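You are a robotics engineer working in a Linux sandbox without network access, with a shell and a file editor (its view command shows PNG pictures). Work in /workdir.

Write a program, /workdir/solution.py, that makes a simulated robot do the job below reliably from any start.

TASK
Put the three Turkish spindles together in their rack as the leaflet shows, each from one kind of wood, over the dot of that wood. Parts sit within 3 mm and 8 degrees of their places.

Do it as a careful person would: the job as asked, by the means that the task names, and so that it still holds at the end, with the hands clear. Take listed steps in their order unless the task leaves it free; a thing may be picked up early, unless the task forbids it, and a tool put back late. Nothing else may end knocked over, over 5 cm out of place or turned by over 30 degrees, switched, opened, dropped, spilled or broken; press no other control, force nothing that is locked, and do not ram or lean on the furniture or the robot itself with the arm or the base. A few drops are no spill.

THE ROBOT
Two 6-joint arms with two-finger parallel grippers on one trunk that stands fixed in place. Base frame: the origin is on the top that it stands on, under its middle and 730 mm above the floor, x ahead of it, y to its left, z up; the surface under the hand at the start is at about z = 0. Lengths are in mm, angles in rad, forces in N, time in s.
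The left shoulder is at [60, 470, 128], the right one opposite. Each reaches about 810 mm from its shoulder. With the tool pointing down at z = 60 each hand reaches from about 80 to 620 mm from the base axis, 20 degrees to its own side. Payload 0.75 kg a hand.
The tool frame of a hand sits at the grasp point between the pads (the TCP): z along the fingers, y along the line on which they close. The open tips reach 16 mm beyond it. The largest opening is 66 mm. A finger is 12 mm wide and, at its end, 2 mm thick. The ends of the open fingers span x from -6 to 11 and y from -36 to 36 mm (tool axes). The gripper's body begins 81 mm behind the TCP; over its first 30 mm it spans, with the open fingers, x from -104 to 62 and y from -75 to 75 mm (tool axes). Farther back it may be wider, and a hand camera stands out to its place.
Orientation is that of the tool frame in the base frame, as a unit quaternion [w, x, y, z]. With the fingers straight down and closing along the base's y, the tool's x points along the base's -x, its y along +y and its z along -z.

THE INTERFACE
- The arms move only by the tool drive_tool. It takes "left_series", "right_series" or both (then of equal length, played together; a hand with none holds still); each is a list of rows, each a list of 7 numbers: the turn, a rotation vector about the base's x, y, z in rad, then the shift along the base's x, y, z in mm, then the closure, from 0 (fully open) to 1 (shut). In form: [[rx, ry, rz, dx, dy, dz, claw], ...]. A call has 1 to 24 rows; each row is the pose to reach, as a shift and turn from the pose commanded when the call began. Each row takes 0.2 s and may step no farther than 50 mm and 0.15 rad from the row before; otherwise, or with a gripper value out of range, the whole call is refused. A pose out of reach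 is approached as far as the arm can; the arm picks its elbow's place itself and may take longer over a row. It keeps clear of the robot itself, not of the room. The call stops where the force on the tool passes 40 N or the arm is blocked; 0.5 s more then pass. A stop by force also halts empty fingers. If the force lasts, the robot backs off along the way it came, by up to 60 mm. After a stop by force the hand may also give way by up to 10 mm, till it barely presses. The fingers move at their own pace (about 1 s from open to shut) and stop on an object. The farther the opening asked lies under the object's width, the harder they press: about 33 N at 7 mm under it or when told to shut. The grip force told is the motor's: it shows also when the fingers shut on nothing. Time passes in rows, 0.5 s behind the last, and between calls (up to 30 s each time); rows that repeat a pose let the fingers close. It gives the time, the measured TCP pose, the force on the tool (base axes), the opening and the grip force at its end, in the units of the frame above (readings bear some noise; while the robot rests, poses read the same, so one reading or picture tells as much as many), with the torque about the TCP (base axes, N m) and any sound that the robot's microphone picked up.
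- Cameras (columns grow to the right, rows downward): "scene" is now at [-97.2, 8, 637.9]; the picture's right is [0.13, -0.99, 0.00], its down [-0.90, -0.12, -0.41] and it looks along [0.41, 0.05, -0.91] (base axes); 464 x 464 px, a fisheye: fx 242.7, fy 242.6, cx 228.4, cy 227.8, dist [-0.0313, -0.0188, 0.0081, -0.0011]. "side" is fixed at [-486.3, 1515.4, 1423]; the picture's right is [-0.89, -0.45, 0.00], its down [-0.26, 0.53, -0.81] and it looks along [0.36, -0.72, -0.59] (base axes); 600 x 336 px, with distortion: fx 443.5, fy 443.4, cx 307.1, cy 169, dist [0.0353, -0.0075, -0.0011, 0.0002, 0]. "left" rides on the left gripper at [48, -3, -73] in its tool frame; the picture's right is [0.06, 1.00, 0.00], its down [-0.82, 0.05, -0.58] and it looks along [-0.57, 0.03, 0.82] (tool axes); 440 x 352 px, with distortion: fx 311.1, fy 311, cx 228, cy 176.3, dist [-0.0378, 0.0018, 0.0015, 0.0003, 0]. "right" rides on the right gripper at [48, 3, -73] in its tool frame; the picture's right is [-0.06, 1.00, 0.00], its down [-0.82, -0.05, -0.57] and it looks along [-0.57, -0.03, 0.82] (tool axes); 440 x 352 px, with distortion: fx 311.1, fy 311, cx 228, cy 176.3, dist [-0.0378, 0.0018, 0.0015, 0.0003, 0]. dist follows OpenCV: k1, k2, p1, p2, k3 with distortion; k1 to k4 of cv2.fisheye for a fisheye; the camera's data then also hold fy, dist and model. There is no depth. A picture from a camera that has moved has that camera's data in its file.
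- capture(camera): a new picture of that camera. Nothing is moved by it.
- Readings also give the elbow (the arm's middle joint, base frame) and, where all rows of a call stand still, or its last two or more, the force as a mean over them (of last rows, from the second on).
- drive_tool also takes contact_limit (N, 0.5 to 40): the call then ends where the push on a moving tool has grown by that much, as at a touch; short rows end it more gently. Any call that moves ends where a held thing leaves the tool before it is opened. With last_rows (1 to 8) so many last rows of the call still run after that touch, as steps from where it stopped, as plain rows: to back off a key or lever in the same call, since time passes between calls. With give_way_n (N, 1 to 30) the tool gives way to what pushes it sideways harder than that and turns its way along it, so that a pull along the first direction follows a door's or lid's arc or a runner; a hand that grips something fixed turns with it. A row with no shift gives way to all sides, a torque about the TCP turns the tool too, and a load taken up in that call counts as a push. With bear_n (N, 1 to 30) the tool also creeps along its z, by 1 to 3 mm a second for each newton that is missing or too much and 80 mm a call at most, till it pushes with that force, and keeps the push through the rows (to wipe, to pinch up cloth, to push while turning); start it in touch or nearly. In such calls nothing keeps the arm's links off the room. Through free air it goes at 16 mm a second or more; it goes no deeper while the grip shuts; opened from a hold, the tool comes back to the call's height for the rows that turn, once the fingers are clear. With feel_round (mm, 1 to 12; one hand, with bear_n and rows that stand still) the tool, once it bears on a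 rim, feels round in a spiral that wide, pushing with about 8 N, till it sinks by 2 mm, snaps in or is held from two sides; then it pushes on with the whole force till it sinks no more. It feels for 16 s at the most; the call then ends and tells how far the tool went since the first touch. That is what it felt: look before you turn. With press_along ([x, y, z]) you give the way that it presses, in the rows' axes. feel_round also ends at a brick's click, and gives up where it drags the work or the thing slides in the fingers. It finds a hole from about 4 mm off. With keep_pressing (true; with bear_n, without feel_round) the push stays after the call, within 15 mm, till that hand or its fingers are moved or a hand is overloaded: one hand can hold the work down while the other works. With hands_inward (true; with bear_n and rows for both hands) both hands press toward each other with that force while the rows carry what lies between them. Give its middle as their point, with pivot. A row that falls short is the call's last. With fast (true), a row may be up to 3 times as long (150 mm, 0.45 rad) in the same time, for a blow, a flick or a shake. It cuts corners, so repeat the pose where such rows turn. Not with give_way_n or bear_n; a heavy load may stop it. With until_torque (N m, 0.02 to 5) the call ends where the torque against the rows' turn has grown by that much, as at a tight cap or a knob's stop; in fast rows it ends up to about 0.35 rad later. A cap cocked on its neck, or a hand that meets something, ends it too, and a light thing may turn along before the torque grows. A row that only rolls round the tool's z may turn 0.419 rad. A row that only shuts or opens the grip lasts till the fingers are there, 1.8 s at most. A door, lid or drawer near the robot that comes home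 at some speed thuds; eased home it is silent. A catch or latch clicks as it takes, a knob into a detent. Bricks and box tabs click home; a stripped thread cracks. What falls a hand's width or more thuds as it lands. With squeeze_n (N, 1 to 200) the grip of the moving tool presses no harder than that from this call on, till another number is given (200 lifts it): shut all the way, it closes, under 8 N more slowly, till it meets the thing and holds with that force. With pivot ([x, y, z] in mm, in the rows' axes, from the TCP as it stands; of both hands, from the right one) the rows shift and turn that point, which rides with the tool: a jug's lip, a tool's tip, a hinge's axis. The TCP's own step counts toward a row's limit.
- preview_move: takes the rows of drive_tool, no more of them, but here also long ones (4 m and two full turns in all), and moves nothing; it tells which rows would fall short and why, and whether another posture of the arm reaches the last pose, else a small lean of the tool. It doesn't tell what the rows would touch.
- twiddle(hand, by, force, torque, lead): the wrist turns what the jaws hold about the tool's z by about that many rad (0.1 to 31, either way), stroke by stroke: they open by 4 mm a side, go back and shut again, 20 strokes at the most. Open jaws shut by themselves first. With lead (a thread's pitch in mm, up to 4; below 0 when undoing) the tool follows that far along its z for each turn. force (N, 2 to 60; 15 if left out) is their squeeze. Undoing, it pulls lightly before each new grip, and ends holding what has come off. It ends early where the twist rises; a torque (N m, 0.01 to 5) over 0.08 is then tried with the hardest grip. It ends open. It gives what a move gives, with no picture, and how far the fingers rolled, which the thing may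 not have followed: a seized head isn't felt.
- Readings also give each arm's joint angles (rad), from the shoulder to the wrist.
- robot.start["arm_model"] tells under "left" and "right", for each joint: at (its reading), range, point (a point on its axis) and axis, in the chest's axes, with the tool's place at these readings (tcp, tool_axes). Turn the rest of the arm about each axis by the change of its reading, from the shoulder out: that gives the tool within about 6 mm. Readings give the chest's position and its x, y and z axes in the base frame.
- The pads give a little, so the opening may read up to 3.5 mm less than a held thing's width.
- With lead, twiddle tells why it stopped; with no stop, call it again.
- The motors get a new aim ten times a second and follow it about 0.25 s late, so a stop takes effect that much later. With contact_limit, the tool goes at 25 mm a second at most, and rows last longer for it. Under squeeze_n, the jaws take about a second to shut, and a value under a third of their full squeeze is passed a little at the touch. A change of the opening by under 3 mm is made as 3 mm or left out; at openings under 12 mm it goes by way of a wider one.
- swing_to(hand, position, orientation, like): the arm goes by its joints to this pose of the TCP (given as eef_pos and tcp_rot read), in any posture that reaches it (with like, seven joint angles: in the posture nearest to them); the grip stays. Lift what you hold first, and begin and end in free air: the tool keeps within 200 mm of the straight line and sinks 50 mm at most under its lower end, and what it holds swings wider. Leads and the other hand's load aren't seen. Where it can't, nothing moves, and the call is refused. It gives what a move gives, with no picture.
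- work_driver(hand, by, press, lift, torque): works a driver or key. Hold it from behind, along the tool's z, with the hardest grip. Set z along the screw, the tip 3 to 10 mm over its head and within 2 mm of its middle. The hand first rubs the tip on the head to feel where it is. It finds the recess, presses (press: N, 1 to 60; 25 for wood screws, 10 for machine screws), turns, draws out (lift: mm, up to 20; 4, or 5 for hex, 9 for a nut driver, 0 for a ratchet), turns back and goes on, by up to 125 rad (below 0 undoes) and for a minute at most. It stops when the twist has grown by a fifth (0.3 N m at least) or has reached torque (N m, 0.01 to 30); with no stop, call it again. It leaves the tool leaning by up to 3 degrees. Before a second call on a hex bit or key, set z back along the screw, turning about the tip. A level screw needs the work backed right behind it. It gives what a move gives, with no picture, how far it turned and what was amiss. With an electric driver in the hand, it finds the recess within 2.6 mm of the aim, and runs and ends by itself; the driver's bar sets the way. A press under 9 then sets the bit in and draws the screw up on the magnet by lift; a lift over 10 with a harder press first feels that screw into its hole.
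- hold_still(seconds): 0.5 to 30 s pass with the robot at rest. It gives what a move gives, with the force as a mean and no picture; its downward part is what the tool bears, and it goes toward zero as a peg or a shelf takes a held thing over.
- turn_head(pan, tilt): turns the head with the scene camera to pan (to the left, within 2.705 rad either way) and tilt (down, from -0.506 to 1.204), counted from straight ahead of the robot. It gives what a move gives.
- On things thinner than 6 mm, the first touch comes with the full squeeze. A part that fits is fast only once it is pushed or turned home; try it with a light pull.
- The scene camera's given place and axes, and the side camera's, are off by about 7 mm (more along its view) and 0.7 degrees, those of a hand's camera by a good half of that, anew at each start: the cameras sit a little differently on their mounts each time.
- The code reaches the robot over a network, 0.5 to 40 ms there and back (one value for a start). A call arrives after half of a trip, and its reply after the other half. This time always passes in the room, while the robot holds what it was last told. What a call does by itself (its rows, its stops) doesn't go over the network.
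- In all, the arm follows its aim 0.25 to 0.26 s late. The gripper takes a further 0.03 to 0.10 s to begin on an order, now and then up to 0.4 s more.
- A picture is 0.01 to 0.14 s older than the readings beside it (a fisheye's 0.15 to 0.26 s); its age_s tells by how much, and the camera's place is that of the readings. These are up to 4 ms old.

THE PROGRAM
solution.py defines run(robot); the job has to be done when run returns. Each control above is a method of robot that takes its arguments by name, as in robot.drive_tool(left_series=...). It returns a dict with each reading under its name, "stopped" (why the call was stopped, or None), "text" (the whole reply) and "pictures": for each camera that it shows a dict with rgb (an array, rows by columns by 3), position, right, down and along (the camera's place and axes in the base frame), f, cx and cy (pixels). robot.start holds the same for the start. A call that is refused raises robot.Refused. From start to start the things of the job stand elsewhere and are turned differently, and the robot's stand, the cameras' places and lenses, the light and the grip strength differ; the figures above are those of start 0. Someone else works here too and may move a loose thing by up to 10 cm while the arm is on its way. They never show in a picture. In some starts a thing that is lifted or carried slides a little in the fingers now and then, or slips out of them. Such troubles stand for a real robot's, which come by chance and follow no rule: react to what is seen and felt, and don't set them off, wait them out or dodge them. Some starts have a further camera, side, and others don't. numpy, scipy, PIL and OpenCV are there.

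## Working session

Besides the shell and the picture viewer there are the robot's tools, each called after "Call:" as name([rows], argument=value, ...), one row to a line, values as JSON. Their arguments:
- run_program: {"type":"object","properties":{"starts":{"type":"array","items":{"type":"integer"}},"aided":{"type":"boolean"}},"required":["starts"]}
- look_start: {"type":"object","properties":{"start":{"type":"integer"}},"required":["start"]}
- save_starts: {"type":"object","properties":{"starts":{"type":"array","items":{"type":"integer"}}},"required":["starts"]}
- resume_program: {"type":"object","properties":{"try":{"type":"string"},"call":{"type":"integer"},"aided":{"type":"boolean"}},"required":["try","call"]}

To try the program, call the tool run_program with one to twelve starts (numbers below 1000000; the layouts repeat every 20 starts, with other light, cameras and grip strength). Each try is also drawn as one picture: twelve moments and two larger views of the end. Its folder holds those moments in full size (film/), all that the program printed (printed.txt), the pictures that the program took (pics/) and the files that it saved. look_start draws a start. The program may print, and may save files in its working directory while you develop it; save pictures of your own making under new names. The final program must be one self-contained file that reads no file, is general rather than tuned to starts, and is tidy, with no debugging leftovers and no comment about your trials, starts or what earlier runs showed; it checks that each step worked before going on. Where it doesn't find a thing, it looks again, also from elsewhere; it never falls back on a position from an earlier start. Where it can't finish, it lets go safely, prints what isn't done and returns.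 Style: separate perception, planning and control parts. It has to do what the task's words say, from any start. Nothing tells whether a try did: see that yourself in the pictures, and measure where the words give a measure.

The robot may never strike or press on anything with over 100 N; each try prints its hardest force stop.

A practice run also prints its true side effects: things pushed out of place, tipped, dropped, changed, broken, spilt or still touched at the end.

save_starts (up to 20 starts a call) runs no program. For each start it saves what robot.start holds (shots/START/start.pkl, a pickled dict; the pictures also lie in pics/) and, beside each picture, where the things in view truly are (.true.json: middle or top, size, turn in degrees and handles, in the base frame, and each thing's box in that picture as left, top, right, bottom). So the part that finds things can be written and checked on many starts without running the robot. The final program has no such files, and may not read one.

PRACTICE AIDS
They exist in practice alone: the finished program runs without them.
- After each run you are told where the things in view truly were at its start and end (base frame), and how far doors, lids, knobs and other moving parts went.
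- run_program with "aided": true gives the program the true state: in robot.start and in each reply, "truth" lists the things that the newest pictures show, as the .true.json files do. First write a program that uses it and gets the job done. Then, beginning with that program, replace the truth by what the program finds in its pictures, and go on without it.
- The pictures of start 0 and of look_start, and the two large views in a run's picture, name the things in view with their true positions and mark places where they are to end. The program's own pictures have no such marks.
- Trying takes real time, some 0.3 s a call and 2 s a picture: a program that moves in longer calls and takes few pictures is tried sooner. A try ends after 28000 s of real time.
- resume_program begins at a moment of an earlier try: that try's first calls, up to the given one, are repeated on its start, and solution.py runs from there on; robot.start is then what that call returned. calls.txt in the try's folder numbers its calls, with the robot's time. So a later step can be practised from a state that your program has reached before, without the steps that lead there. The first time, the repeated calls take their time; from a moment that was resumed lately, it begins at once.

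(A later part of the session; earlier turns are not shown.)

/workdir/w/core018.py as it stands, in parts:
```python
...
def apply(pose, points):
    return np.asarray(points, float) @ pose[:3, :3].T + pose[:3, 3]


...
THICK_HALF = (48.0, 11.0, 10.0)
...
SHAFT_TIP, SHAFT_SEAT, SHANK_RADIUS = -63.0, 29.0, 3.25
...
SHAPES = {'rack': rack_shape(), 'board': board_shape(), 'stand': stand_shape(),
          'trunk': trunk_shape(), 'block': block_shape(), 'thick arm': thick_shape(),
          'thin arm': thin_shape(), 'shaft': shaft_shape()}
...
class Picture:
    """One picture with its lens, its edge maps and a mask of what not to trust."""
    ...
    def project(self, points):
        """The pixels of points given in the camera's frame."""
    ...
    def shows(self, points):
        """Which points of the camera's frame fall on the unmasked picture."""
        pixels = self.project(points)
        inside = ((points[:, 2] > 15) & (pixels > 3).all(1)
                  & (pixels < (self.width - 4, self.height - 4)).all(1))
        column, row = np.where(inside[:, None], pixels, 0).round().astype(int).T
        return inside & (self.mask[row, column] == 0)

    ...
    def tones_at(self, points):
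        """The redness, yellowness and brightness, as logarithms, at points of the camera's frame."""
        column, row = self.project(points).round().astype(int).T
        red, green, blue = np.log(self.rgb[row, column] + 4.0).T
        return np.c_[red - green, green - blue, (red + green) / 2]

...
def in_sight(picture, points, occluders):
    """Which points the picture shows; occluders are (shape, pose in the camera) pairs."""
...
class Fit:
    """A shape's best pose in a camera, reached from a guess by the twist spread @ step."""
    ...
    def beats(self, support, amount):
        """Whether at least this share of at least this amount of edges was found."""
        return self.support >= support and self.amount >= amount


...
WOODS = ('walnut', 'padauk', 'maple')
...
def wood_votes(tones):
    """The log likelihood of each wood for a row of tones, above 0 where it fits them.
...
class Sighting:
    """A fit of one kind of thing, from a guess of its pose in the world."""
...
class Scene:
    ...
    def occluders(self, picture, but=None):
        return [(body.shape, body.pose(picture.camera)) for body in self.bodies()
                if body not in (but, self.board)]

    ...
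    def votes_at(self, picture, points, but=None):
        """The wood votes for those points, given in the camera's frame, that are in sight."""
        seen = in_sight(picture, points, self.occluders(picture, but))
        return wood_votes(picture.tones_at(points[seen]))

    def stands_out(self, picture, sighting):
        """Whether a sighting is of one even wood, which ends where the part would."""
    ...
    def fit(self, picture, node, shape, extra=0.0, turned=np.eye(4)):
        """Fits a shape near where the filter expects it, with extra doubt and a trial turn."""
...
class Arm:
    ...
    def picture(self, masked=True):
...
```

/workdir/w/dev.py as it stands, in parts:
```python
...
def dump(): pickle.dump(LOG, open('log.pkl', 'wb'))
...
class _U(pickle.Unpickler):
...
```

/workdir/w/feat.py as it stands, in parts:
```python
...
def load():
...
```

```bash
cd /workdir/w; cat > so.py <<'EOF'
from off import *
import io, off, collections
S=pickle.load(open('sight0.pkl','rb'))+pickle.load(open('sight1.pkl','rb'))
D={}; cache={}
def setup(s):
    key=s['f'],s['idx']
    if key not in cache:
        if s['f'] not in D: D[s['f']]=pickle.load(open(s['f'],'rb'))
        o=D[s['f']][s['idx']]
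        sc=off._U(io.BytesIO(o['scene'])).load()
        p=Picture(o['pic'],sc.hands[o['side']].camera); p.mask=np.unpackbits(o['mask'])[:p.mask.size].reshape(p.mask.shape)
        for part in sc.parts:
            if part.kind!='shaft': part.located=False; part.parent=None
        cache[key]=sc,p
    return (*cache[key],Sighting(s['kind'],s['guess'],s['cov'],Fit(**s['fit'])))
def feats(sc,picture,sighting):
    axis, half, height = (2, -SHAFT_TIP, 0) if sighting.kind == 'shaft' else (0, 48, 4)
    along = np.arange(-half - 22, half + 23, 2)
    pose = sighting.fit.pose
    up = picture.camera.pose()[2, :3] * (THICK_HALF[2] if sighting.kind == 'thick arm' else height)
    points = pose[:3, 3] + up + along[:, None] * pose[:3, axis]
    sh=picture.shows(points)
    seen = in_sight(picture, points, sc.occluders(picture))
    along, tones = along[seen], picture.tones_at(points[seen])
    own = tones[(abs(along) > 12) & (abs(along) < half - 8)]
    if len(own)<4: return sh,len(own),-9,9,[0,0]
    scale = (0.1, 0.1, 0.25)
    roughness = np.percentile(np.linalg.norm(np.diff(own, axis=0) / scale, axis=1), 75)
    apart = np.linalg.norm((tones - np.median(own, axis=0)) / scale, axis=1)
    beyond = [apart[way * along > half + 10] for way in (1, -1)]
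    return sh,len(own),wood_votes(own).max(),roughness,[np.median(e) if len(e)>1 else -1 for e in beyond]
if __name__=='__main__':
    st=collections.Counter()
    for s in S:
        sc,p,g=setup(s)
        if not g.fit.beats(0.6,35): continue
        true=s['d']<12 and s['kind'] in s['name']
        v=sc.votes_at(p,apply(g.fit.pose,SHAPES[g.kind].core))
        if v.max()<=0 and not true: continue
        if not true and s['d']<50: continue
        sh,n,w,r,b=feats(sc,p,g)
        ok=sc.stands_out(p,g)
        st[true,ok]+=1
        if ok and true: continue
        print('T' if true else 'F','ok' if ok else '--',s['run'],s['call'],s['kind'],WOODS[v.argmax()] if v.max()>0 else None,'sup %.2f n %.0f'%(g.fit.support,g.fit.amount),'shown %d..%d/%d'%(np.argmax(sh),np.argmax(sh[::-1]),(~sh).sum()),'own',n,'vote %.1f rough %.2f'%(w,r),np.round(b,2),s['pos'].round(0))
    print(st)
EOF
python so.py > so.txt; tail -1 so.txt; grep '^T' so.txt | cut -c1-150 | head -70
```

```text
Counter({(np.False_, False): 168, (True, True): 125, (True, False): 113, (np.False_, True): 24})
T -- 018_start130 44 thick arm walnut sup 0.70 n 73 shown 0..3/3 own 26 vote 4.4 rough 0.41 [4.72 4.87] [230. 299.  16.]
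T -- 018_start130 48 thick arm padauk sup 0.71 n 49 shown 9..27/36 own 15 vote 4.3 rough 0.44 [-1 -1] [177.  99.  14.]
T -- 018_start130 50 thick arm padauk sup 0.77 n 100 shown 0..3/3 own 26 vote 4.5 rough 0.55 [7.22 9.33] [182. 102.  16.]
T -- 018_start130 55 thick arm padauk sup 0.80 n 59 shown 0..28/28 own 14 vote 4.7 rough 0.41 [-1.   10.08] [181. 104.  16.]
T -- 018_start130 59 thin arm padauk sup 0.66 n 73 shown 0..1/1 own 26 vote 4.5 rough 0.33 [8.84 8.7 ] [ 275. -209.   17.]
T -- 018_start130 59 thin arm padauk sup 0.67 n 71 shown 0..2/2 own 26 vote 4.5 rough 0.41 [8.99 9.01] [ 275. -210.   21.]
T -- 018_start130 59 thin arm walnut sup 0.82 n 38 shown 0..28/28 own 14 vote 2.7 rough 0.25 [-1.   3.4] [ 274. -310.   17.]
T -- 018_start130 61 thin arm walnut sup 0.80 n 43 shown 22..0/22 own 20 vote 4.0 rough 0.30 [ 4.35 -1.  ] [ 270. -310.   14.]
T -- 018_start130 61 thin arm padauk sup 0.68 n 42 shown 27..0/27 own 15 vote 2.4 rough 0.46 [ 6.8 -1. ] [ 272. -209.   16.]
T -- 018_start130 65 thin arm walnut sup 0.72 n 39 shown 32..0/32 own 13 vote 3.2 rough 0.19 [ 3.85 -1.  ] [ 272. -309.   17.]
T -- 018_start130 74 thick arm walnut sup 0.77 n 38 shown 0..41/41 own 13 vote 3.9 rough 0.17 [-1.    3.99] [231. 303.  15.]
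T -- 018_start132 42 thick arm padauk sup 0.66 n 90 shown 13..0/13 own 26 vote 2.7 rough 0.33 [ 7.27 -1.  ] [180. 341.  13.]
T -- 018_start132 42 thick arm maple sup 0.82 n 57 shown 19..0/19 own 23 vote 4.4 rough 0.14 [ 4.58 -1.  ] [329. 294.  18.]
T -- 018_start132 44 thick arm maple sup 0.78 n 90 shown 0..1/1 own 26 vote 4.6 rough 0.19 [4.24 4.83] [327. 295.  17.]
T -- 018_start132 46 thick arm maple sup 0.84 n 83 shown 7..0/7 own 26 vote 4.8 rough 0.21 [ 4.58 -1.  ] [329. 298.  17.]
T -- 018_start132 46 thick arm padauk sup 0.76 n 56 shown 19..0/19 own 23 vote 4.9 rough 0.60 [10.38 -1.  ] [182. 346.  16.]
T -- 018_start132 61 thin arm walnut sup 0.81 n 48 shown 22..0/22 own 20 vote 4.4 rough 0.38 [ 4.5 -1. ] [ 270. -310.   15.]
T -- 018_start132 65 thin arm padauk sup 0.75 n 54 shown 5..0/5 own 26 vote 4.5 rough 0.28 [ 8.54 -1.  ] [ 273. -208.   17.]
T -- 018_start132 70 thick arm maple sup 0.82 n 81 shown 0..9/9 own 26 vote 4.5 rough 0.20 [-1.    4.51] [327. 293.  17.]
T -- 018_start132 72 thick arm maple sup 0.80 n 43 shown 21..0/21 own 21 vote 4.3 rough 0.21 [ 4.56 -1.  ] [330. 294.  18.]
T -- 018_start134 42 thick arm walnut sup 0.84 n 76 shown 0..17/17 own 25 vote 4.9 rough 0.41 [-1.    5.17] [322. 415.  15.]
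T -- 018_start134 48 thick arm walnut sup 0.74 n 52 shown 28..0/28 own 14 vote 4.9 rough 0.48 [ 5.5 -1. ] [321. 417.  17.]
T -- 018_start134 48 thick arm padauk sup 0.84 n 39 shown 0..18/18 own 17 vote 4.3 rough 0.42 [-1 -1] [241. 307.  15.]
T -- 018_start134 50 thick arm padauk sup 0.75 n 75 shown 0..2/2 own 26 vote 4.9 rough 0.64 [10.32 10.09] [244. 308.  17.]
T -- 018_start134 59 thin arm padauk sup 0.63 n 69 shown 0..3/3 own 26 vote 4.7 rough 0.37 [9.29 9.23] [ 275. -162.   25.]
T -- 018_start134 61 thin arm walnut sup 0.73 n 45 shown 27..0/27 own 15 vote 4.8 rough 0.21 [ 5.24 -1.  ] [ 274. -261.   16.]
T -- 018_start134 63 thin arm maple sup 0.78 n 60 shown 13..0/13 own 26 vote 4.5 rough 0.12 [ 3.89 -1.  ] [ 275. -210.   19.]
T -- 018_start134 63 thin arm walnut sup 0.68 n 68 shown 0..7/7 own 26 vote 4.5 rough 0.32 [-1.    4.18] [ 275. -260.   18.]
T -- 018_start134 63 thin arm padauk sup 0.76 n 54 shown 0..14/14 own 26 vote 4.8 rough 0.36 [-1.    9.26] [ 275. -158.   16.]
T -- 018_start134 63 thin arm walnut sup 0.64 n 65 shown 0..8/8 own 26 vote 4.6 rough 0.34 [-1.    4.41] [ 275. -256.   14.]
T -- 018_start134 68 thick arm padauk sup 0.78 n 83 shown 0..6/6 own 26 vote 4.7 rough 0.49 [-1.    9.58] [243. 303.  17.]
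T -- 018_start134 68 thick arm maple sup 0.75 n 63 shown 0..22/22 own 20 vote 4.2 rough 0.15 [-1.    4.15] [474. 409.  17.]
T -- 018_start134 72 thick arm walnut sup 0.74 n 81 shown 0..6/6 own 26 vote 4.9 rough 0.49 [-1.    5.64] [324. 412.  16.]
T -- 018_start134 72 thick arm padauk sup 0.77 n 63 shown 20..0/20 own 22 vote 4.9 rough 0.52 [10.21 -1.  ] [244. 302.  17.]
T -- 018_start134 74 thick arm maple sup 0.71 n 36 shown 46..0/46 own 9 vote 4.9 rough 0.20 [ 5.06 -1.  ] [471. 407.  22.]
T -- 018_start136 42 thick arm walnut sup 0.75 n 51 shown 35..0/35 own 13 vote 4.7 rough 0.42 [ 3.22 -1.  ] [364. 389.  16.]
T -- 018_start136 59 thin arm walnut sup 0.81 n 64 shown 25..0/25 own 17 vote 3.8 rough 0.43 [ 4.23 -1.  ] [ 274. -310.   16.]
T -- 018_start136 59 thin arm maple sup 0.73 n 71 shown 13..0/13 own 26 vote 4.2 rough 0.12 [ 3.77 -1.  ] [ 273. -259.   16.]
T -- 018_start136 61 thin arm walnut sup 0.84 n 69 shown 8..0/8 own 26 vote 4.1 rough 0.36 [ 4.66 -1.  ] [ 276. -310.   17.]
T -- 018_start136 65 thin arm padauk sup 0.74 n 48 shown 16..0/16 own 26 vote 4.6 rough 0.36 [ 8.47 -1.  ] [ 274. -208.   17.]
T -- 018_start136 65 thin arm maple sup 0.82 n 36 shown 33..0/33 own 13 vote 4.4 rough 0.16 [ 3.82 -1.  ] [ 274. -258.   17.]
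T -- 018_start138 46 thick arm maple sup 0.82 n 55 shown 0..11/11 own 26 vote 4.2 rough 0.16 [-1.    4.51] [204. 336.  20.]
T -- 018_start138 48 thick arm padauk sup 0.85 n 51 shown 28..0/28 own 14 vote 4.8 rough 0.43 [ 6.98 -1.  ] [447. 191.  18.]
T -- 018_start138 50 thick arm walnut sup 0.79 n 52 shown 0..35/35 own 13 vote 4.8 rough 0.73 [-1.    5.22] [465. 104.  19.]
T -- 018_start138 61 thin arm walnut sup 0.73 n 55 shown 17..0/17 own 25 vote 4.7 rough 0.30 [ 5.02 -1.  ] [ 273. -261.   16.]
T -- 018_start138 63 thin arm maple sup 0.69 n 64 shown 0..8/8 own 26 vote 4.4 rough 0.10 [-1.    4.38] [ 274. -211.   20.]
T -- 018_start138 74 thick arm maple sup 0.83 n 85 shown 0..15/15 own 26 vote 4.3 rough 0.16 [-1.    4.48] [203. 333.  16.]
T -- 018_start140 42 thick arm walnut sup 0.79 n 82 shown 17..12/29 own 25 vote 4.7 rough 0.23 [-1 -1] [319. 276.  17.]
T -- 018_start140 44 thick arm walnut sup 0.76 n 89 shown 14..0/31 own 23 vote 4.1 rough 0.21 [ 4. -1.] [317. 275.  16.]
T -- 018_start140 50 thick arm walnut sup 0.77 n 62 shown 0..10/10 own 26 vote 4.9 rough 0.26 [-1.    3.92] [321. 280.  17.]
T -- 018_start140 55 thick arm maple sup 0.71 n 47 shown 32..0/32 own 13 vote 3.5 rough 0.06 [ 4.19 -1.  ] [194. 138.  20.]
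T -- 018_start140 65 thin arm walnut sup 0.68 n 56 shown 9..0/9 own 26 vote 3.7 rough 0.33 [ 4.02 -1.  ] [ 276. -310.   18.]
T -- 018_start131 42 thick arm maple sup 0.61 n 50 shown 23..0/23 own 19 vote 4.3 rough 0.07 [ 4.57 -1.  ] [487. 373.  13.]
T -- 018_start131 48 thick arm maple sup 0.79 n 96 shown 1..10/11 own 26 vote 4.9 rough 0.13 [-1.   1.4] [489. 370.  17.]
T -- 018_start131 48 thick arm maple sup 0.79 n 96 shown 1..10/11 own 26 vote 4.9 rough 0.13 [-1.   1.4] [488. 370.  17.]
T -- 018_start131 55 thin arm padauk sup 0.73 n 72 shown 14..0/14 own 26 vote 4.6 rough 0.50 [ 9.13 -1.  ] [ 275. -211.   17.]
T -- 018_start131 57 thick arm walnut sup 0.77 n 70 shown 4..0/4 own 26 vote 4.1 rough 0.36 [1.98 5.55] [474. 158.  14.]
T -- 018_start131 59 thin arm walnut sup 0.83 n 62 shown 15..0/15 own 26 vote 4.2 rough 0.41 [ 4.4 -1. ] [ 274. -311.   17.]
T -- 018_start131 59 thin arm padauk sup 0.67 n 71 shown 0..1/1 own 26 vote 4.6 rough 0.45 [8.83 8.7 ] [ 274. -209.   17.]
T -- 018_start131 61 thin arm walnut sup 0.81 n 48 shown 23..0/23 own 19 vote 3.9 rough 0.40 [ 4.38 -1.  ] [ 271. -311.   16.]
T -- 018_start131 63 thin arm walnut sup 0.80 n 68 shown 0..7/7 own 26 vote 4.0 rough 0.47 [-1.    4.14] [ 273. -309.   16.]
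T -- 018_start131 63 thin arm maple sup 0.82 n 59 shown 0..13/13 own 26 vote 4.4 rough 0.17 [-1.    3.74] [ 273. -259.   17.]
T -- 018_start131 63 thin arm padauk sup 0.84 n 53 shown 0..15/15 own 26 vote 4.5 rough 0.50 [-1.    9.04] [ 273. -206.   15.]
T -- 018_start131 74 thick arm padauk sup 0.76 n 79 shown 4..0/4 own 26 vote 4.7 rough 0.27 [7.53 9.53] [261. 381.  16.]
T -- 018_start133 49 thick arm padauk sup 0.78 n 71 shown 12..0/12 own 26 vote 4.8 rough 0.39 [ 9.72 -1.  ] [380. 284.  16.]
T -- 018_start133 54 thick arm walnut sup 0.75 n 76 shown 0..24/24 own 18 vote 5.0 rough 0.39 [-1.    4.97] [398. -17.  16.]
T -- 018_start133 62 thin arm walnut sup 0.80 n 48 shown 21..0/21 own 21 vote 4.2 rough 0.26 [ 4.42 -1.  ] [ 271. -410.   16.]
T -- 018_start133 64 thin arm walnut sup 0.83 n 47 shown 0..15/15 own 26 vote 4.1 rough 0.31 [-1.    3.98] [ 274. -410.   17.]
T -- 018_start133 66 thin arm maple sup 0.78 n 63 shown 0..11/11 own 26 vote 4.1 rough 0.11 [-1.    3.59] [ 274. -360.   19.]
T -- 018_start133 66 thin arm padauk sup 0.78 n 57 shown 0..12/12 own 26 vote 4.6 rough 0.35 [-1.    9.04] [ 274. -308.   17.]
```

```bash
cd /workdir/w; grep '^F ok' so.txt | cut -c1-150; echo; grep '^F --' so.txt | awk '{for(i=1;i<=NF;i++) if($i=="vote"){v=$(i+1);r=$(i+3)}; if(v>0 && r<0.9) print}' | cut -c6-150 | sed 's/018_start//' | sort -t'p' -k1,1 | head -90; grep -c '^F --' so.txt
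```

```text
F ok 018_start130 50 thick arm walnut sup 0.61 n 66 shown 0..0/5 own 13 vote 2.2 rough 0.60 [-1.    1.23] [273.  16.  29.]
F ok 018_start130 50 shaft walnut sup 0.71 n 53 shown 0..0/0 own 42 vote 1.7 rough 0.76 [5.73 0.78] [256.  96.  44.]
F ok 018_start130 61 thin arm maple sup 0.76 n 36 shown 0..0/0 own 26 vote 1.2 rough 0.55 [-1.    7.56] [ 320. -164.   33.]
F ok 018_start130 63 thin arm maple sup 0.61 n 55 shown 0..0/0 own 26 vote 0.6 rough 0.49 [7.53 7.58] [ 310. -176.   38.]
F ok 018_start134 42 thin arm maple sup 0.65 n 43 shown 0..0/0 own 26 vote 4.5 rough 0.47 [2.14 0.86] [172. 428.  26.]
F ok 018_start134 46 thin arm maple sup 0.71 n 43 shown 0..0/0 own 26 vote 3.2 rough 0.50 [2.75 2.38] [171. 433.  22.]
F ok 018_start134 46 thin arm maple sup 0.69 n 44 shown 0..0/0 own 26 vote 4.0 rough 0.87 [2.27 1.41] [178. 443.  13.]
F ok 018_start134 55 thin arm maple sup 0.64 n 45 shown 0..0/0 own 26 vote 4.4 rough 0.33 [0.91 4.33] [266.   0.  53.]
F ok 018_start134 72 thin arm maple sup 0.60 n 72 shown 0..0/0 own 26 vote 2.0 rough 0.61 [2.08 2.15] [ 14. 500.   5.]
F ok 018_start136 46 thin arm maple sup 0.75 n 43 shown 0..0/0 own 26 vote 4.8 rough 0.82 [2.26 1.17] [178. 397.  10.]
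F ok 018_start136 46 thin arm maple sup 0.61 n 36 shown 0..0/0 own 26 vote 4.9 rough 0.28 [1.95 1.78] [171. 446.  16.]
F ok 018_start138 42 shaft maple sup 0.65 n 59 shown 0..0/0 own 42 vote 4.5 rough 0.42 [1.27 1.53] [163. 458.  13.]
F ok 018_start131 46 thin arm maple sup 0.71 n 42 shown 0..0/0 own 26 vote 4.9 rough 0.20 [2.22 2.59] [171. 376.  14.]
F ok 018_start131 50 thin arm maple sup 0.68 n 70 shown 0..0/0 own 26 vote 4.2 rough 0.20 [1.48 1.13] [269.  83.  53.]
F ok 018_start131 72 thin arm maple sup 0.65 n 66 shown 0..0/0 own 26 vote 4.0 rough 0.44 [2.49 2.66] [168. 446.  10.]
F ok 018_start135 55 thin arm maple sup 0.67 n 46 shown 0..0/0 own 17 vote 3.8 rough 0.22 [ 6.63 -1.  ] [267. 115.  37.]
F ok 018_start135 68 thin arm maple sup 0.61 n 41 shown 0..0/0 own 26 vote 2.1 rough 0.50 [2.   4.75] [144. 414.   8.]
F ok 018_start135 72 shaft maple sup 0.69 n 50 shown 0..0/0 own 42 vote 4.7 rough 0.39 [1.28 1.1 ] [166. 459.  20.]
F ok 018_start137 42 thin arm maple sup 0.64 n 72 shown 0..0/0 own 26 vote 4.3 rough 0.24 [0.76 1.53] [169. 441.  12.]
F ok 018_start137 59 thin arm walnut sup 0.60 n 61 shown 0..0/0 own 26 vote 0.7 rough 0.64 [6.84 7.13] [ 304. -119.   35.]
F ok 018_start137 70 shaft maple sup 0.62 n 43 shown 0..0/0 own 42 vote 2.7 rough 0.59 [1.59 0.83] [502. 386.   2.]
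F ok 018_start137 72 thin arm walnut sup 0.64 n 62 shown 0..0/0 own 26 vote 0.1 rough 0.52 [2.27 4.35] [ 72. 446.  10.]
F ok 018_start137 72 shaft maple sup 0.68 n 46 shown 0..0/0 own 42 vote 4.1 rough 0.29 [1.52 1.24] [166. 461.  15.]
F ok 018_start139 72 shaft maple sup 0.69 n 50 shown 0..0/0 own 42 vote 4.4 rough 0.36 [1.71 1.19] [161. 456.  16.]

130 42 shaft maple sup 0.61 n 53 shown 0..10/10 own 42 vote 2.4 rough 0.80 [-1.    1.09] [174. 409.  13.]
130 42 thin arm maple sup 0.74 n 51 shown 0..27/27 own 15 vote 3.5 rough 0.42 [-1.   0.6] [168. 452.  11.]
130 42 thin arm maple sup 0.76 n 67 shown 0..14/14 own 26 vote 3.7 rough 0.75 [-1.    0.84] [168. 426.  12.]
130 46 thick arm maple sup 0.64 n 36 shown 0..35/35 own 13 vote 2.7 rough 0.82 [-1.    1.06] [175. 448.   7.]
130 48 thin arm maple sup 0.67 n 45 shown 0..23/23 own 19 vote 3.9 rough 0.81 [-1.    1.85] [181. 431.  15.]
130 50 shaft maple sup 0.71 n 59 shown 16..0/16 own 42 vote 2.0 rough 0.70 [ 5.93 -1.  ] [256. -48.  43.]
130 50 shaft maple sup 0.77 n 52 shown 0..24/24 own 34 vote 1.9 rough 0.53 [-1.    5.81] [259. -65.  38.]
130 50 thin arm maple sup 0.62 n 77 shown 0..0/0 own 26 vote 2.1 rough 0.40 [0.6  0.35] [258.  51.  47.]
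130 53 thin arm maple sup 0.64 n 43 shown 0..0/0 own 26 vote 3.7 rough 0.19 [0.22 0.35] [363.  61.  46.]
130 55 thin arm maple sup 0.64 n 67 shown 0..0/0 own 26 vote 4.5 rough 0.16 [0.23 0.11] [263. -37.  45.]
130 59 thin arm maple sup 0.67 n 55 shown 0..23/23 own 19 vote 0.7 rough 0.41 [-1.   7.2] [ 312. -182.   52.]
130 61 thin arm maple sup 0.60 n 48 shown 0..26/26 own 16 vote 4.6 rough 0.75 [-1.    0.49] [ 503. -174.    9.]
130 63 shaft maple sup 0.63 n 45 shown 0..0/0 own 42 vote 3.2 rough 0.47 [0.18 0.34] [ 342. -417.  -15.]
130 63 shaft maple sup 0.64 n 43 shown 0..0/0 own 42 vote 3.3 rough 0.38 [0.2  0.17] [ 387. -418.  -14.]
130 63 shaft maple sup 0.69 n 38 shown 0..23/23 own 35 vote 3.2 rough 0.55 [-1.    0.23] [ 431. -420.   -4.]
130 65 shaft maple sup 0.63 n 47 shown 0..0/0 own 42 vote 3.9 rough 0.45 [0.46 0.74] [ 304. -417.  -15.]
130 65 shaft maple sup 0.71 n 40 shown 0..22/22 own 36 vote 3.9 rough 0.51 [-1.    0.21] [ 257. -419.   -8.]
130 74 thin arm maple sup 0.60 n 37 shown 18..0/18 own 24 vote 2.7 rough 0.85 [ 2.86 -1.  ] [176. 450.  12.]
131 46 thick arm maple sup 0.67 n 49 shown 0..0/0 own 26 vote 1.2 rough 0.32 [0.54 0.52] [177. 367.  16.]
131 46 thin arm maple sup 0.70 n 62 shown 28..0/28 own 14 vote 4.1 rough 0.17 [ 5.9 -1. ] [267. 146.  45.]
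131 53 shaft maple sup 0.74 n 36 shown 0..25/25 own 33 vote 2.8 rough 0.19 [-1.    0.26] [322.  19.  40.]
131 53 thin arm walnut sup 0.63 n 40 shown 0..0/0 own 26 vote 2.3 rough 0.32 [0.31 0.55] [362.  75.  41.]
131 63 shaft walnut sup 0.62 n 47 shown 0..19/19 own 39 vote 3.7 rough 0.58 [-1.   0.7] [ 310. -419.  -13.]
131 65 shaft walnut sup 0.64 n 41 shown 0..25/25 own 33 vote 3.5 rough 0.59 [-1.    0.49] [ 351. -420.   -7.]
131 70 shaft maple sup 0.64 n 37 shown 0..30/36 own 28 vote 3.4 rough 0.42 [-1.    0.47] [294. 456.  -5.]
132 42 shaft maple sup 0.64 n 38 shown 0..23/23 own 35 vote 4.4 rough 0.36 [-1.    1.33] [372. 463.   6.]
132 48 thick arm maple sup 0.62 n 73 shown 33..0/33 own 13 vote 1.5 rough 0.73 [ 6.6 -1. ] [363. 160.  64.]
132 63 shaft maple sup 0.64 n 44 shown 0..0/0 own 42 vote 3.5 rough 0.41 [0.22 0.3 ] [ 368. -417.  -19.]
132 63 shaft maple sup 0.65 n 41 shown 0..19/19 own 39 vote 3.5 rough 0.47 [-1.    0.19] [ 423. -419.   -9.]
132 65 shaft maple sup 0.62 n 51 shown 0..0/0 own 42 vote 3.9 rough 0.39 [0.65 0.87] [ 384. -417.  -18.]
132 65 shaft maple sup 0.63 n 47 shown 0..0/0 own 42 vote 4.0 rough 0.37 [0.68 1.11] [ 316. -416.  -20.]
132 65 shaft maple sup 0.71 n 39 shown 0..25/25 own 33 vote 3.9 rough 0.46 [-1.    0.22] [ 249. -418.  -11.]
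132 68 thin arm maple sup 0.67 n 45 shown 0..0/0 own 26 vote 4.6 rough 0.43 [0.78 0.26] [421. 464.  11.]
132 70 shaft maple sup 0.61 n 42 shown 0..0/0 own 42 vote 1.9 rough 0.65 [0.66 3.64] [505. 391.  -9.]
132 72 shaft maple sup 0.66 n 51 shown 0..2/2 own 42 vote 4.8 rough 0.31 [0.4  0.55] [167. 442.  19.]
132 72 shaft maple sup 0.68 n 50 shown 0..0/0 own 42 vote 4.8 rough 0.31 [0.48 0.78] [167. 457.  17.]
132 72 thin arm maple sup 0.77 n 62 shown 0..0/0 own 26 vote 4.8 rough 0.30 [0.77 0.54] [171. 461.  -2.]
133 45 thin arm maple sup 0.61 n 47 shown 30..0/30 own 13 vote 5.0 rough 0.21 [ 0.18 -1.  ] [340. 365.   8.]
133 47 shaft maple sup 0.74 n 35 shown 0..29/29 own 29 vote 4.6 rough 0.15 [-1.    0.28] [168. 324.   3.]
133 47 thin arm maple sup 0.62 n 71 shown 13..0/13 own 26 vote 4.6 rough 0.16 [ 0.32 -1.  ] [169. 259.   3.]
133 49 shaft maple sup 0.65 n 42 shown 0..0/0 own 42 vote 4.7 rough 0.13 [0.25 0.26] [168. 207.  10.]
133 51 shaft maple sup 0.64 n 42 shown 29..4/33 own 29 vote 3.7 rough 0.37 [ 6.07 -1.  ] [338.  41.  63.]
133 54 thin arm maple sup 0.71 n 44 shown 0..0/0 own 26 vote 4.4 rough 0.10 [0.21 0.24] [168. 126.  13.]
133 56 shaft maple sup 0.84 n 49 shown 0..30/30 own 28 vote 1.8 rough 0.50 [-1.    0.88] [ 371. -116.   40.]
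133 58 thin arm maple sup 0.60 n 48 shown 0..0/0 own 26 vote 4.3 rough 0.15 [ 0.28 -1.  ] [266. -17.  38.]
133 62 thin arm maple sup 0.69 n 48 shown 0..0/0 own 26 vote 2.5 rough 0.67 [0.94 0.37] [ 371. -151.   31.]
133 66 shaft maple sup 0.62 n 48 shown 0..17/17 own 41 vote 3.7 rough 0.38 [-1.    0.52] [ 310. -518.  -13.]
133 66 shaft maple sup 0.62 n 51 shown 0..0/0 own 42 vote 3.7 rough 0.37 [0.37 0.62] [ 262. -518.  -15.]
133 68 shaft maple sup 0.63 n 44 shown 0..23/23 own 35 vote 3.8 rough 0.33 [-1.    0.61] [ 379. -520.   -4.]
133 73 shaft maple sup 0.73 n 36 shown 0..27/27 own 31 vote 3.7 rough 0.39 [-1.    3.51] [503. 297.  -6.]
134 55 thin arm maple sup 0.61 n 40 shown 0..0/0 own 26 vote 4.7 rough 0.10 [0.25 0.17] [171. 153.  23.]
134 57 shaft maple sup 0.62 n 50 shown 0..0/0 own 42 vote 1.8 rough 0.42 [5.6  0.37] [371. -43.  41.]
134 57 shaft maple sup 0.73 n 42 shown 0..0/0 own 29 vote 1.7 rough 0.40 [-1.   0.7] [371. -26.  39.]
134 59 thin arm walnut sup 0.72 n 38 shown 0..26/26 own 16 vote 4.1 rough 0.39 [-1.    5.07] [ 470. -190.   20.]
134 63 shaft maple sup 0.71 n 41 shown 0..31/31 own 27 vote 3.6 rough 0.27 [-1.    0.52] [ 342. -369.  -10.]
134 65 shaft maple sup 0.65 n 39 shown 0..29/29 own 29 vote 3.8 rough 0.29 [-1.    0.17] [ 501. -343.  -11.]
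134 72 shaft maple sup 0.61 n 38 shown 0..20/20 own 38 vote 4.6 rough 0.35 [-1.   3.2] [240. 512.   1.]
135 42 thin arm maple sup 0.62 n 55 shown 0..0/0 own 26 vote 4.7 rough 0.33 [0.41 0.64] [401. 463.   8.]
135 42 thin arm maple sup 0.66 n 46 shown 0..28/28 own 14 vote 5.0 rough 0.26 [-1.    3.68] [167. 430.   9.]
135 46 thick arm maple sup 0.66 n 53 shown 36..0/36 own 13 vote 2.5 rough 0.57 [ 6.26 -1.  ] [354. 155.  43.]
135 48 shaft maple sup 0.82 n 35 shown 0..34/34 own 24 vote 3.4 rough 0.41 [-1.    0.65] [261.  93.  35.]
135 48 thin arm maple sup 0.60 n 88 shown 0..0/0 own 26 vote 4.0 rough 0.36 [6.67 0.64] [261. 149.  44.]
135 48 thin arm maple sup 0.63 n 89 shown 13..0/13 own 26 vote 4.0 rough 0.33 [ 0.89 -1.  ] [260. 117.  47.]
135 50 thin arm maple sup 0.63 n 85 shown 16..0/16 own 26 vote 4.0 rough 0.36 [ 1.06 -1.  ] [261. -42.  44.]
135 53 shaft maple sup 0.64 n 42 shown 0..12/12 own 42 vote 4.0 rough 0.15 [-1.    0.13] [325.  38.  53.]
135 53 shaft maple sup 0.64 n 43 shown 0..0/0 own 42 vote 3.9 rough 0.15 [0.99 0.57] [322.  72.  44.]
135 55 thin arm maple sup 0.68 n 67 shown 0..0/0 own 26 vote 4.0 rough 0.19 [0.23 0.12] [266. -45.  53.]
135 55 thin arm maple sup 0.68 n 68 shown 0..0/0 own 26 vote 4.1 rough 0.14 [0.34 0.1 ] [265. -52.  51.]
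135 55 thin arm maple sup 0.70 n 49 shown 0..0/0 own 26 vote 3.8 rough 0.16 [0.17 0.17] [266.  65.  45.]
135 63 shaft maple sup 0.63 n 46 shown 0..21/21 own 37 vote 3.0 rough 0.42 [-1.    0.88] [ 308. -419.  -15.]
135 65 shaft maple sup 0.64 n 42 shown 0..24/24 own 34 vote 3.4 rough 0.40 [-1.    0.62] [ 361. -420.  -10.]
135 70 shaft maple sup 0.60 n 35 shown 0..21/21 own 37 vote 2.9 rough 0.59 [-1.    0.42] [503. 336.  -5.]
135 70 shaft maple sup 0.68 n 43 shown 0..0/0 own 42 vote 2.8 rough 0.60 [0.29 3.84] [503. 394.  -8.]
135 74 thick arm maple sup 0.63 n 44 shown 0..0/0 own 26 vote 2.3 rough 0.43 [6.09 0.53] [350. 174.  50.]
136 48 thin arm maple sup 0.70 n 47 shown 21..0/21 own 6 vote 0.7 rough 0.68 [ 0.48 -1.  ] [361. 177.  16.]
136 50 thin arm walnut sup 0.63 n 45 shown 0..0/9 own 10 vote 2.7 rough 0.60 [-1.    0.66] [266.  -4.  18.]
136 53 thin arm walnut sup 0.60 n 55 shown 9..0/9 own 26 vote 2.2 rough 0.29 [ 0.24 -1.  ] [362.  22.  46.]
136 61 thin arm maple sup 0.61 n 39 shown 0..0/0 own 26 vote 4.2 rough 0.09 [0.26 0.18] [167. -28.  10.]
136 63 shaft walnut sup 0.63 n 43 shown 0..15/15 own 42 vote 2.8 rough 0.49 [-1.   0.2] [ 421. -419.   -8.]
136 63 shaft walnut sup 0.63 n 45 shown 0..0/0 own 42 vote 3.1 rough 0.50 [0.3 0.2] [ 359. -418.  -14.]
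136 63 shaft walnut sup 0.63 n 46 shown 0..0/0 own 42 vote 3.1 rough 0.51 [0.24 0.31] [ 335. -417.  -16.]
136 65 shaft walnut sup 0.73 n 40 shown 0..24/24 own 34 vote 4.1 rough 0.53 [-1.    0.23] [ 257. -419.   -7.]
137 42 shaft maple sup 0.65 n 41 shown 0..21/21 own 37 vote 4.2 rough 0.29 [-1.    1.41] [167. 485.  -6.]
137 42 thin arm maple sup 0.75 n 56 shown 0..16/16 own 26 vote 4.0 rough 0.58 [-1.    1.56] [166. 479.   8.]
137 50 shaft walnut sup 0.69 n 58 shown 0..0/0 own 42 vote 1.7 rough 0.34 [0.43 0.18] [358. 141.  82.]
137 50 thin arm walnut sup 0.65 n 55 shown 0..0/0 own 26 vote 1.7 rough 0.28 [0.44 0.18] [361. 160.  37.]
137 63 shaft walnut sup 0.61 n 42 shown 0..31/31 own 27 vote 2.9 rough 0.33 [-1.    0.62] [ 324. -371.   -0.]
137 65 shaft walnut sup 0.63 n 41 shown 0..27/27 own 31 vote 2.7 rough 0.25 [-1.    0.59] [ 360. -371.   -1.]
137 74 thick arm maple sup 0.64 n 71 shown 0..11/11 own 26 vote 2.2 rough 0.52 [-1.    5.88] [317. 248.  34.]
138 42 shaft maple sup 0.63 n 42 shown 0..0/0 own 42 vote 4.7 rough 0.41 [0.52 0.43] [283. 516.   8.]
168
```

```bash
cd /workdir/w; cat > so2.py <<'EOF'
from so import *
def ring(sc,picture,g):
    """contrast in image space round the silhouette"""
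    shape=SHAPES[g.kind]; pose=g.fit.pose
    pts=apply(pose,shape.corners); px=picture.project(pts).astype(np.float32)
    m=np.zeros(picture.mask.shape,np.uint8); cv2.fillConvexPoly(m,np.int32(cv2.convexHull(px).round()),1)
    dist=cv2.distanceTransform(1-m,cv2.DIST_L2,3)*pose[2,3]/picture.focal[0]
    r,c=np.nonzero((dist>5)&(dist<9)&(picture.mask==0))
    l=np.log(picture.rgb[r,c]+4.0); t=np.c_[l[:,0]-l[:,1],l[:,1]-l[:,2],(l[:,0]+l[:,1])/2]
    core=apply(pose,shape.core); seen=in_sight(picture,core,sc.occluders(picture))
    if seen.sum()<3 or len(t)<10: return np.zeros(3)
    own=np.median(picture.tones_at(core[seen]),axis=0)
    a=np.linalg.norm((t-own)/(0.1,0.1,0.25),axis=1)
    return np.percentile(a,[10,20,35])
R=[]
for s in S:
    sc,p,g=setup(s)
    if not g.fit.beats(0.6,35): continue
    true=s['d']<12 and s['kind'] in s['name']
    v=sc.votes_at(p,apply(g.fit.pose,SHAPES[g.kind].core))
    if v.max()<=0: continue
    if not true and s['d']<50: continue
    sh,n,w,r,b=feats(sc,p,g)
    if n<12 or w<0 or r>0.9: continue
    R.append((true,g.fit.support,g.fit.amount,*ring(sc,p,g),min([x for x in b if x>=0],default=-1),sum(x>=0 for x in b),s['run'][-3:],s['call'],s['kind'],WOODS[v.argmax()],s['pos'].round(0)))
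pickle.dump(R,open('R.pkl','wb'))
A=np.array([r[:8] for r in R],float); T=A[:,0]>0
for k,name in ((3,'p10'),(4,'p20'),(5,'p35'),(6,'ends')):
    print(name,'true',np.percentile(A[T,k],[0,2,5,10,25,50]).round(2),'false',np.percentile(A[~T,k],[50,75,90,95,98,100]).round(2))
print(T.sum(),(~T).sum())
for r in R:
    if (r[0] and r[4]<2.2) or (not r[0] and r[4]>1.0): print(r[0],np.round(r[1:8],2),*r[8:])
EOF
python so2.py
```

```text
p10 true [0.55 1.33 1.66 2.42 3.68 4.35] false [1.43 3.07 3.41 3.5  3.9  4.14]
p20 true [1.08 1.76 2.12 3.1  3.84 4.49] false [1.71 3.21 3.53 3.66 4.01 4.93]
p35 true [2.09 2.75 3.48 3.65 4.14 4.63] false [2.16 3.44 3.74 4.26 4.83 6.34]
ends true [-1.    0.82  1.58  2.7   3.96  4.51] false [0.52 1.18 3.68 6.17 7.2  7.56]
235 151
False [ 0.76 67.22  1.03  1.29  1.45  0.84  1.  ] 130 42 thin arm maple [168. 426.  12.]
False [ 0.64 36.15  2.1   2.24  2.76  1.06  1.  ] 130 46 thick arm maple [175. 448.   7.]
False [ 0.67 44.91  2.08  2.32  3.29  1.85  1.  ] 130 48 thin arm maple [181. 431.  15.]
False [ 0.62 77.22  0.98  1.08  1.25  0.35  2.  ] 130 50 thin arm maple [258.  51.  47.]
False [ 0.77 51.97  0.83  1.31  2.    5.81  1.  ] 130 50 shaft maple [259. -65.  38.]
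False [ 0.71 59.29  1.14  1.68  2.45  5.93  1.  ] 130 50 shaft maple [256. -48.  43.]
False [ 0.71 53.28  1.43  1.62  1.98  0.78  2.  ] 130 50 shaft walnut [256.  96.  44.]
False [ 0.67 54.99  2.32  2.5   4.4   7.2   1.  ] 130 59 thin arm maple [ 312. -182.   52.]
False [ 0.76 36.22  0.88  1.12  4.33  7.56  1.  ] 130 61 thin arm maple [ 320. -164.   33.]
False [ 0.6  48.22  1.92  2.07  2.3   0.49  1.  ] 130 61 thin arm maple [ 503. -174.    9.]
False [ 0.61 55.21  1.3   2.39  4.28  7.53  2.  ] 130 63 thin arm maple [ 310. -176.   38.]
False [ 0.69 38.08  3.35  3.4   3.48  0.23  1.  ] 130 63 shaft maple [ 431. -420.   -4.]
False [ 0.64 43.4   3.34  3.45  3.52  0.17  2.  ] 130 63 shaft maple [ 387. -418.  -14.]
False [ 0.63 44.83  3.29  3.42  3.54  0.18  2.  ] 130 63 shaft maple [ 342. -417.  -15.]
False [ 0.71 40.45  3.43  3.53  3.58  0.21  1.  ] 130 65 shaft maple [ 257. -419.   -8.]
False [ 0.63 47.37  2.97  3.14  3.23  0.46  2.  ] 130 65 shaft maple [ 304. -417.  -15.]
False [ 0.6  36.7   1.35  1.48  1.69  2.86  1.  ] 130 74 thin arm maple [176. 450.  12.]
False [ 0.62 73.17  0.78  1.25  6.34  6.6   1.  ] 132 48 thick arm maple [363. 160.  64.]
False [ 0.65 40.73  3.31  3.44  3.52  0.19  1.  ] 132 63 shaft maple [ 423. -419.   -9.]
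False [ 0.64 43.87  3.3   3.43  3.51  0.22  2.  ] 132 63 shaft maple [ 368. -417.  -19.]
False [ 0.71 39.11  3.46  3.54  3.59  0.22  1.  ] 132 65 shaft maple [ 249. -418.  -11.]
False [ 0.62 50.96  3.22  3.38  3.54  0.65  2.  ] 132 65 shaft maple [ 384. -417.  -18.]
False [ 0.63 47.28  2.98  3.11  3.18  0.68  2.  ] 132 65 shaft maple [ 316. -416.  -20.]
False [ 0.61 42.01  3.65  3.8   3.93  0.66  2.  ] 132 70 shaft maple [505. 391.  -9.]
False [ 0.77 61.8   0.88  1.12  1.32  0.54  2.  ] 132 72 thin arm maple [171. 461.  -2.]
False [ 0.68 49.74  1.19  1.42  1.62  0.48  2.  ] 132 72 shaft maple [167. 457.  17.]
False [ 0.66 50.54  0.93  1.15  1.33  0.4   2.  ] 132 72 shaft maple [167. 442.  19.]
False [ 0.65 42.91  1.14  1.35  1.68  0.86  2.  ] 134 42 thin arm maple [172. 428.  26.]
False [ 0.71 43.1   1.75  2.08  2.55  2.38  2.  ] 134 46 thin arm maple [171. 433.  22.]
False [ 0.69 43.82  1.97  2.47  3.1   1.41  2.  ] 134 46 thin arm maple [178. 443.  13.]
True [ 0.77 73.71  1.39  2.07  4.25  1.22  2.  ] 134 48 thick arm maple [472. 415.  17.]
False [ 0.73 42.01  1.63  1.73  1.83  0.7   1.  ] 134 57 shaft maple [371. -26.  39.]
False [ 0.62 50.44  1.41  1.52  1.63  0.37  2.  ] 134 57 shaft maple [371. -43.  41.]
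False [ 0.72 38.18  4.14  4.93  5.07  5.07  1.  ] 134 59 thin arm walnut [ 470. -190.   20.]
False [ 0.71 40.51  3.76  3.84  3.91  0.52  1.  ] 134 63 shaft maple [ 342. -369.  -10.]
False [ 0.65 39.25  3.37  3.58  3.66  0.17  1.  ] 134 65 shaft maple [ 501. -343.  -11.]
False [ 0.6  72.33  1.75  2.01  2.15  2.08  2.  ] 134 72 thin arm maple [ 14. 500.   5.]
False [ 0.61 37.97  1.02  1.08  1.23  3.2   1.  ] 134 72 shaft maple [240. 512.   1.]
False [ 0.75 42.89  1.73  2.15  2.35  1.17  2.  ] 136 46 thin arm maple [178. 397.  10.]
False [ 0.61 35.69  1.67  1.99  2.16  1.78  2.  ] 136 46 thin arm maple [171. 446.  16.]
False [ 0.63 42.54  3.25  3.36  3.44  0.2   1.  ] 136 63 shaft walnut [ 421. -419.   -8.]
False [ 0.63 45.29  3.3   3.41  3.5   0.2   2.  ] 136 63 shaft walnut [ 359. -418.  -14.]
False [ 0.63 45.74  3.33  3.47  3.58  0.24  2.  ] 136 63 shaft walnut [ 335. -417.  -16.]
False [ 0.73 39.85  3.42  3.53  3.58  0.23  1.  ] 136 65 shaft walnut [ 257. -419.   -7.]
False [ 0.65 58.77  1.13  1.84  2.47  1.27  2.  ] 138 42 shaft maple [163. 458.  13.]
False [ 0.62 48.62  1.17  1.27  1.38  1.87  1.  ] 138 61 thin arm maple [ 600. -172.    6.]
False [ 0.7  40.74  3.43  3.51  3.59  0.46  1.  ] 138 63 shaft maple [ 329. -370.  -10.]
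False [ 0.62 38.93  2.99  3.07  3.12  0.46  1.  ] 138 65 shaft maple [ 376. -372.   -9.]
False [ 0.61 37.04  3.2   3.37  3.44  0.17  1.  ] 138 65 shaft maple [ 501. -235.   -7.]
False [ 0.61 55.28  2.8   2.93  3.14  0.64  2.  ] 138 70 thin arm maple [508. 462.  -8.]
False [ 0.64 39.81  3.27  3.43  3.54  0.23  2.  ] 138 70 shaft maple [507. 408.  -9.]
False [ 0.61 40.97  3.22  3.33  3.48  0.55  2.  ] 138 70 shaft maple [507. 450.  -8.]
False [ 0.65 69.85  1.43  1.86  2.05  1.62  2.  ] 138 72 thin arm maple [-24. 504.   3.]
False [ 0.72 38.4   1.51  1.69  1.92  0.72  1.  ] 138 72 shaft maple [-18. 435.   6.]
False [ 0.69 46.15  2.17  2.31  2.42  0.49  2.  ] 140 46 thick arm maple [175. 397.  21.]
False [ 0.66 49.28  1.85  2.08  2.46  0.4   2.  ] 140 46 thick arm maple [175. 360.  20.]
True [ 0.78 92.6   1.33  1.48  4.11  0.82  2.  ] 140 50 thick arm maple [195. 141.  17.]
True [ 0.78 92.71  1.33  1.48  4.11  0.82  2.  ] 140 50 thick arm maple [195. 140.  18.]
False [ 0.68 37.64  1.55  1.71  1.82  0.4   2.  ] 140 57 shaft maple [368. -95.  31.]
False [ 0.64 42.15  3.07  3.17  3.23  0.28  1.  ] 140 63 shaft maple [ 426. -419.   -6.]
False [ 0.64 43.16  3.09  3.21  3.28  0.23  2.  ] 140 63 shaft maple [ 395. -417.  -14.]
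False [ 0.63 45.93  3.15  3.25  3.38  0.33  2.  ] 140 63 shaft maple [ 350. -417.  -15.]
True [ 0.61 50.    1.65  1.71  4.28  4.57  1.  ] 131 42 thick arm maple [487. 373.  13.]
True [ 0.79 98.07  1.86  2.12  3.33  2.41  2.  ] 131 44 thick arm maple [489. 368.  16.]
True [ 0.79 98.1   1.86  2.12  3.33  2.41  2.  ] 131 44 thick arm maple [489. 368.  17.]
False [ 0.67 49.39  1.87  2.08  2.39  0.52  2.  ] 131 46 thick arm maple [177. 367.  16.]
False [ 0.71 41.89  1.62  1.93  2.25  2.22  2.  ] 131 46 thin arm maple [171. 376.  14.]
True [ 0.79 95.72  1.68  1.81  2.11  1.4   1.  ] 131 48 thick arm maple [489. 370.  17.]
True [ 0.79 95.81  1.66  1.79  2.09  1.4   1.  ] 131 48 thick arm maple [488. 370.  17.]
False [ 0.62 46.54  4.12  4.18  4.25  0.7   1.  ] 131 63 shaft walnut [ 310. -419.  -13.]
False [ 0.64 41.27  3.13  3.22  3.3   0.49  1.  ] 131 65 shaft walnut [ 351. -420.   -7.]
True [ 0.81 76.16  1.66  2.06  4.34  1.47  2.  ] 131 70 thick arm maple [489. 365.  16.]
True [ 0.62 80.83  1.62  1.89  4.35  1.5   2.  ] 131 70 thick arm maple [489. 371.  22.]
False [ 0.64 37.3   3.41  3.57  3.74  0.47  1.  ] 131 70 shaft maple [294. 456.  -5.]
False [ 0.65 66.33  1.34  1.63  2.03  2.49  2.  ] 131 72 thin arm maple [168. 446.  10.]
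False [ 0.62 70.6   1.35  1.47  1.58  0.32  1.  ] 133 47 thin arm maple [169. 259.   3.]
False [ 0.74 35.41  1.53  1.69  1.81  0.28  1.  ] 133 47 shaft maple [168. 324.   3.]
False [ 0.65 42.42  1.19  1.27  1.33  0.25  2.  ] 133 49 shaft maple [168. 207.  10.]
False [ 0.84 49.12  1.87  2.07  2.39  0.88  1.  ] 133 56 shaft maple [ 371. -116.   40.]
False [ 0.69 47.59  3.75  4.03  4.15  0.37  2.  ] 133 62 thin arm maple [ 371. -151.   31.]
False [ 0.62 51.15  2.95  3.2   3.33  0.37  2.  ] 133 66 shaft maple [ 262. -518.  -15.]
False [ 0.62 47.89  3.46  3.52  3.6   0.52  1.  ] 133 66 shaft maple [ 310. -518.  -13.]
False [ 0.63 44.09  2.8   2.94  3.13  0.61  1.  ] 133 68 shaft maple [ 379. -520.   -4.]
False [ 0.73 35.5   3.2   3.26  3.32  3.51  1.  ] 133 73 shaft maple [503. 297.  -6.]
True [ 0.77 49.71  0.74  1.38  3.5   3.7   1.  ] 133 77 thick arm maple [209. 290.  17.]
False [ 0.66 53.37  0.88  1.52  6.22  6.26  1.  ] 135 46 thick arm maple [354. 155.  43.]
False [ 0.6  88.47  0.84  1.22  1.79  0.64  2.  ] 135 48 thin arm maple [261. 149.  44.]
False [ 0.82 35.39  0.82  1.4   1.64  0.65  1.  ] 135 48 shaft maple [261.  93.  35.]
False [ 0.64 42.76  0.98  1.1   1.2   0.57  2.  ] 135 53 shaft maple [322.  72.  44.]
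False [ 0.63 45.56  3.93  4.01  4.08  0.88  1.  ] 135 63 shaft maple [ 308. -419.  -15.]
False [ 0.64 41.7   3.07  3.21  3.28  0.62  1.  ] 135 65 shaft maple [ 361. -420.  -10.]
False [ 0.68 43.24  3.22  3.38  3.55  0.29  2.  ] 135 70 shaft maple [503. 394.  -8.]
False [ 0.6  35.07  3.47  3.63  3.74  0.42  1.  ] 135 70 shaft maple [503. 336.  -5.]
False [ 0.69 49.91  1.02  1.13  1.7   1.1   2.  ] 135 72 shaft maple [166. 459.  20.]
False [ 0.63 43.95  1.05  1.42  1.98  0.53  2.  ] 135 74 thick arm maple [350. 174.  50.]
False [ 0.75 55.76  1.71  1.99  2.84  1.56  1.  ] 137 42 thin arm maple [166. 479.   8.]
False [ 0.64 72.16  1.58  1.89  2.51  0.76  2.  ] 137 42 thin arm maple [169. 441.  12.]
False [ 0.65 41.23  1.7   1.77  2.55  1.41  1.  ] 137 42 shaft maple [167. 485.  -6.]
True [ 0.81 63.12  1.74  2.12  2.8   4.66  1.  ] 137 50 thick arm maple [477. 316.  18.]
False [ 0.6  61.09  3.    3.25  4.83  6.84  2.  ] 137 59 thin arm walnut [ 304. -119.   35.]
True [ 0.63 56.56  0.55  1.08  2.65  3.93  1.  ] 137 61 thin arm walnut [ 276. -264.   20.]
False [ 0.61 41.75  3.9   3.97  4.02  0.62  1.  ] 137 63 shaft walnut [ 324. -371.   -0.]
False [ 0.63 40.7   3.04  3.12  3.19  0.59  1.  ] 137 65 shaft walnut [ 360. -371.   -1.]
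True [ 0.76 65.61  1.76  1.91  2.22  4.96  1.  ] 137 68 thick arm maple [478. 313.  17.]
False [ 0.62 42.77  2.94  3.23  3.35  0.83  2.  ] 137 70 shaft maple [502. 386.   2.]
False [ 0.64 61.77  0.92  1.07  1.33  2.27  2.  ] 137 72 thin arm walnut [ 72. 446.  10.]
False [ 0.68 45.52  0.86  1.8   2.36  1.24  2.  ] 137 72 shaft maple [166. 461.  15.]
False [ 0.64 70.84  3.26  3.7   4.31  5.88  1.  ] 137 74 thick arm maple [317. 248.  34.]
False [ 0.66 41.13  3.15  3.26  3.37  0.58  1.  ] 139 65 shaft maple [ 365. -419.   -7.]
False [ 0.69 49.62  0.9   1.02  1.92  1.19  2.  ] 139 72 shaft maple [161. 456.  16.]
False [ 0.66 37.56  3.52  3.6   3.68  0.38  1.  ] 141 44 shaft maple [501. 333.  -9.]
False [ 0.62 44.17  1.87  2.32  2.94  0.85  1.  ] 141 48 thin arm maple [179. 429.  16.]
False [ 0.61 41.19  1.37  1.77  2.06  2.53  1.  ] 141 48 shaft maple [185. 387.  15.]
False [ 0.67 43.31  1.45  1.53  1.64  0.51  2.  ] 141 57 shaft maple [369. -94.  34.]
False [ 0.64 59.87  2.41  2.62  4.21  7.46  1.  ] 141 59 thin arm maple [ 313. -180.   50.]
False [ 0.63 42.05  3.02  3.18  3.25  0.3   1.  ] 141 63 shaft maple [ 426. -419.   -5.]
False [ 0.64 44.52  3.29  3.44  3.53  0.16  2.  ] 141 63 shaft maple [ 360. -417.  -15.]
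False [ 0.63 47.34  3.43  3.55  3.63  0.29  2.  ] 141 63 shaft maple [ 317. -417.  -16.]
False [ 0.73 35.41  3.    3.09  3.17  0.5   1.  ] 141 65 shaft maple [ 345. -420.   -4.]
```

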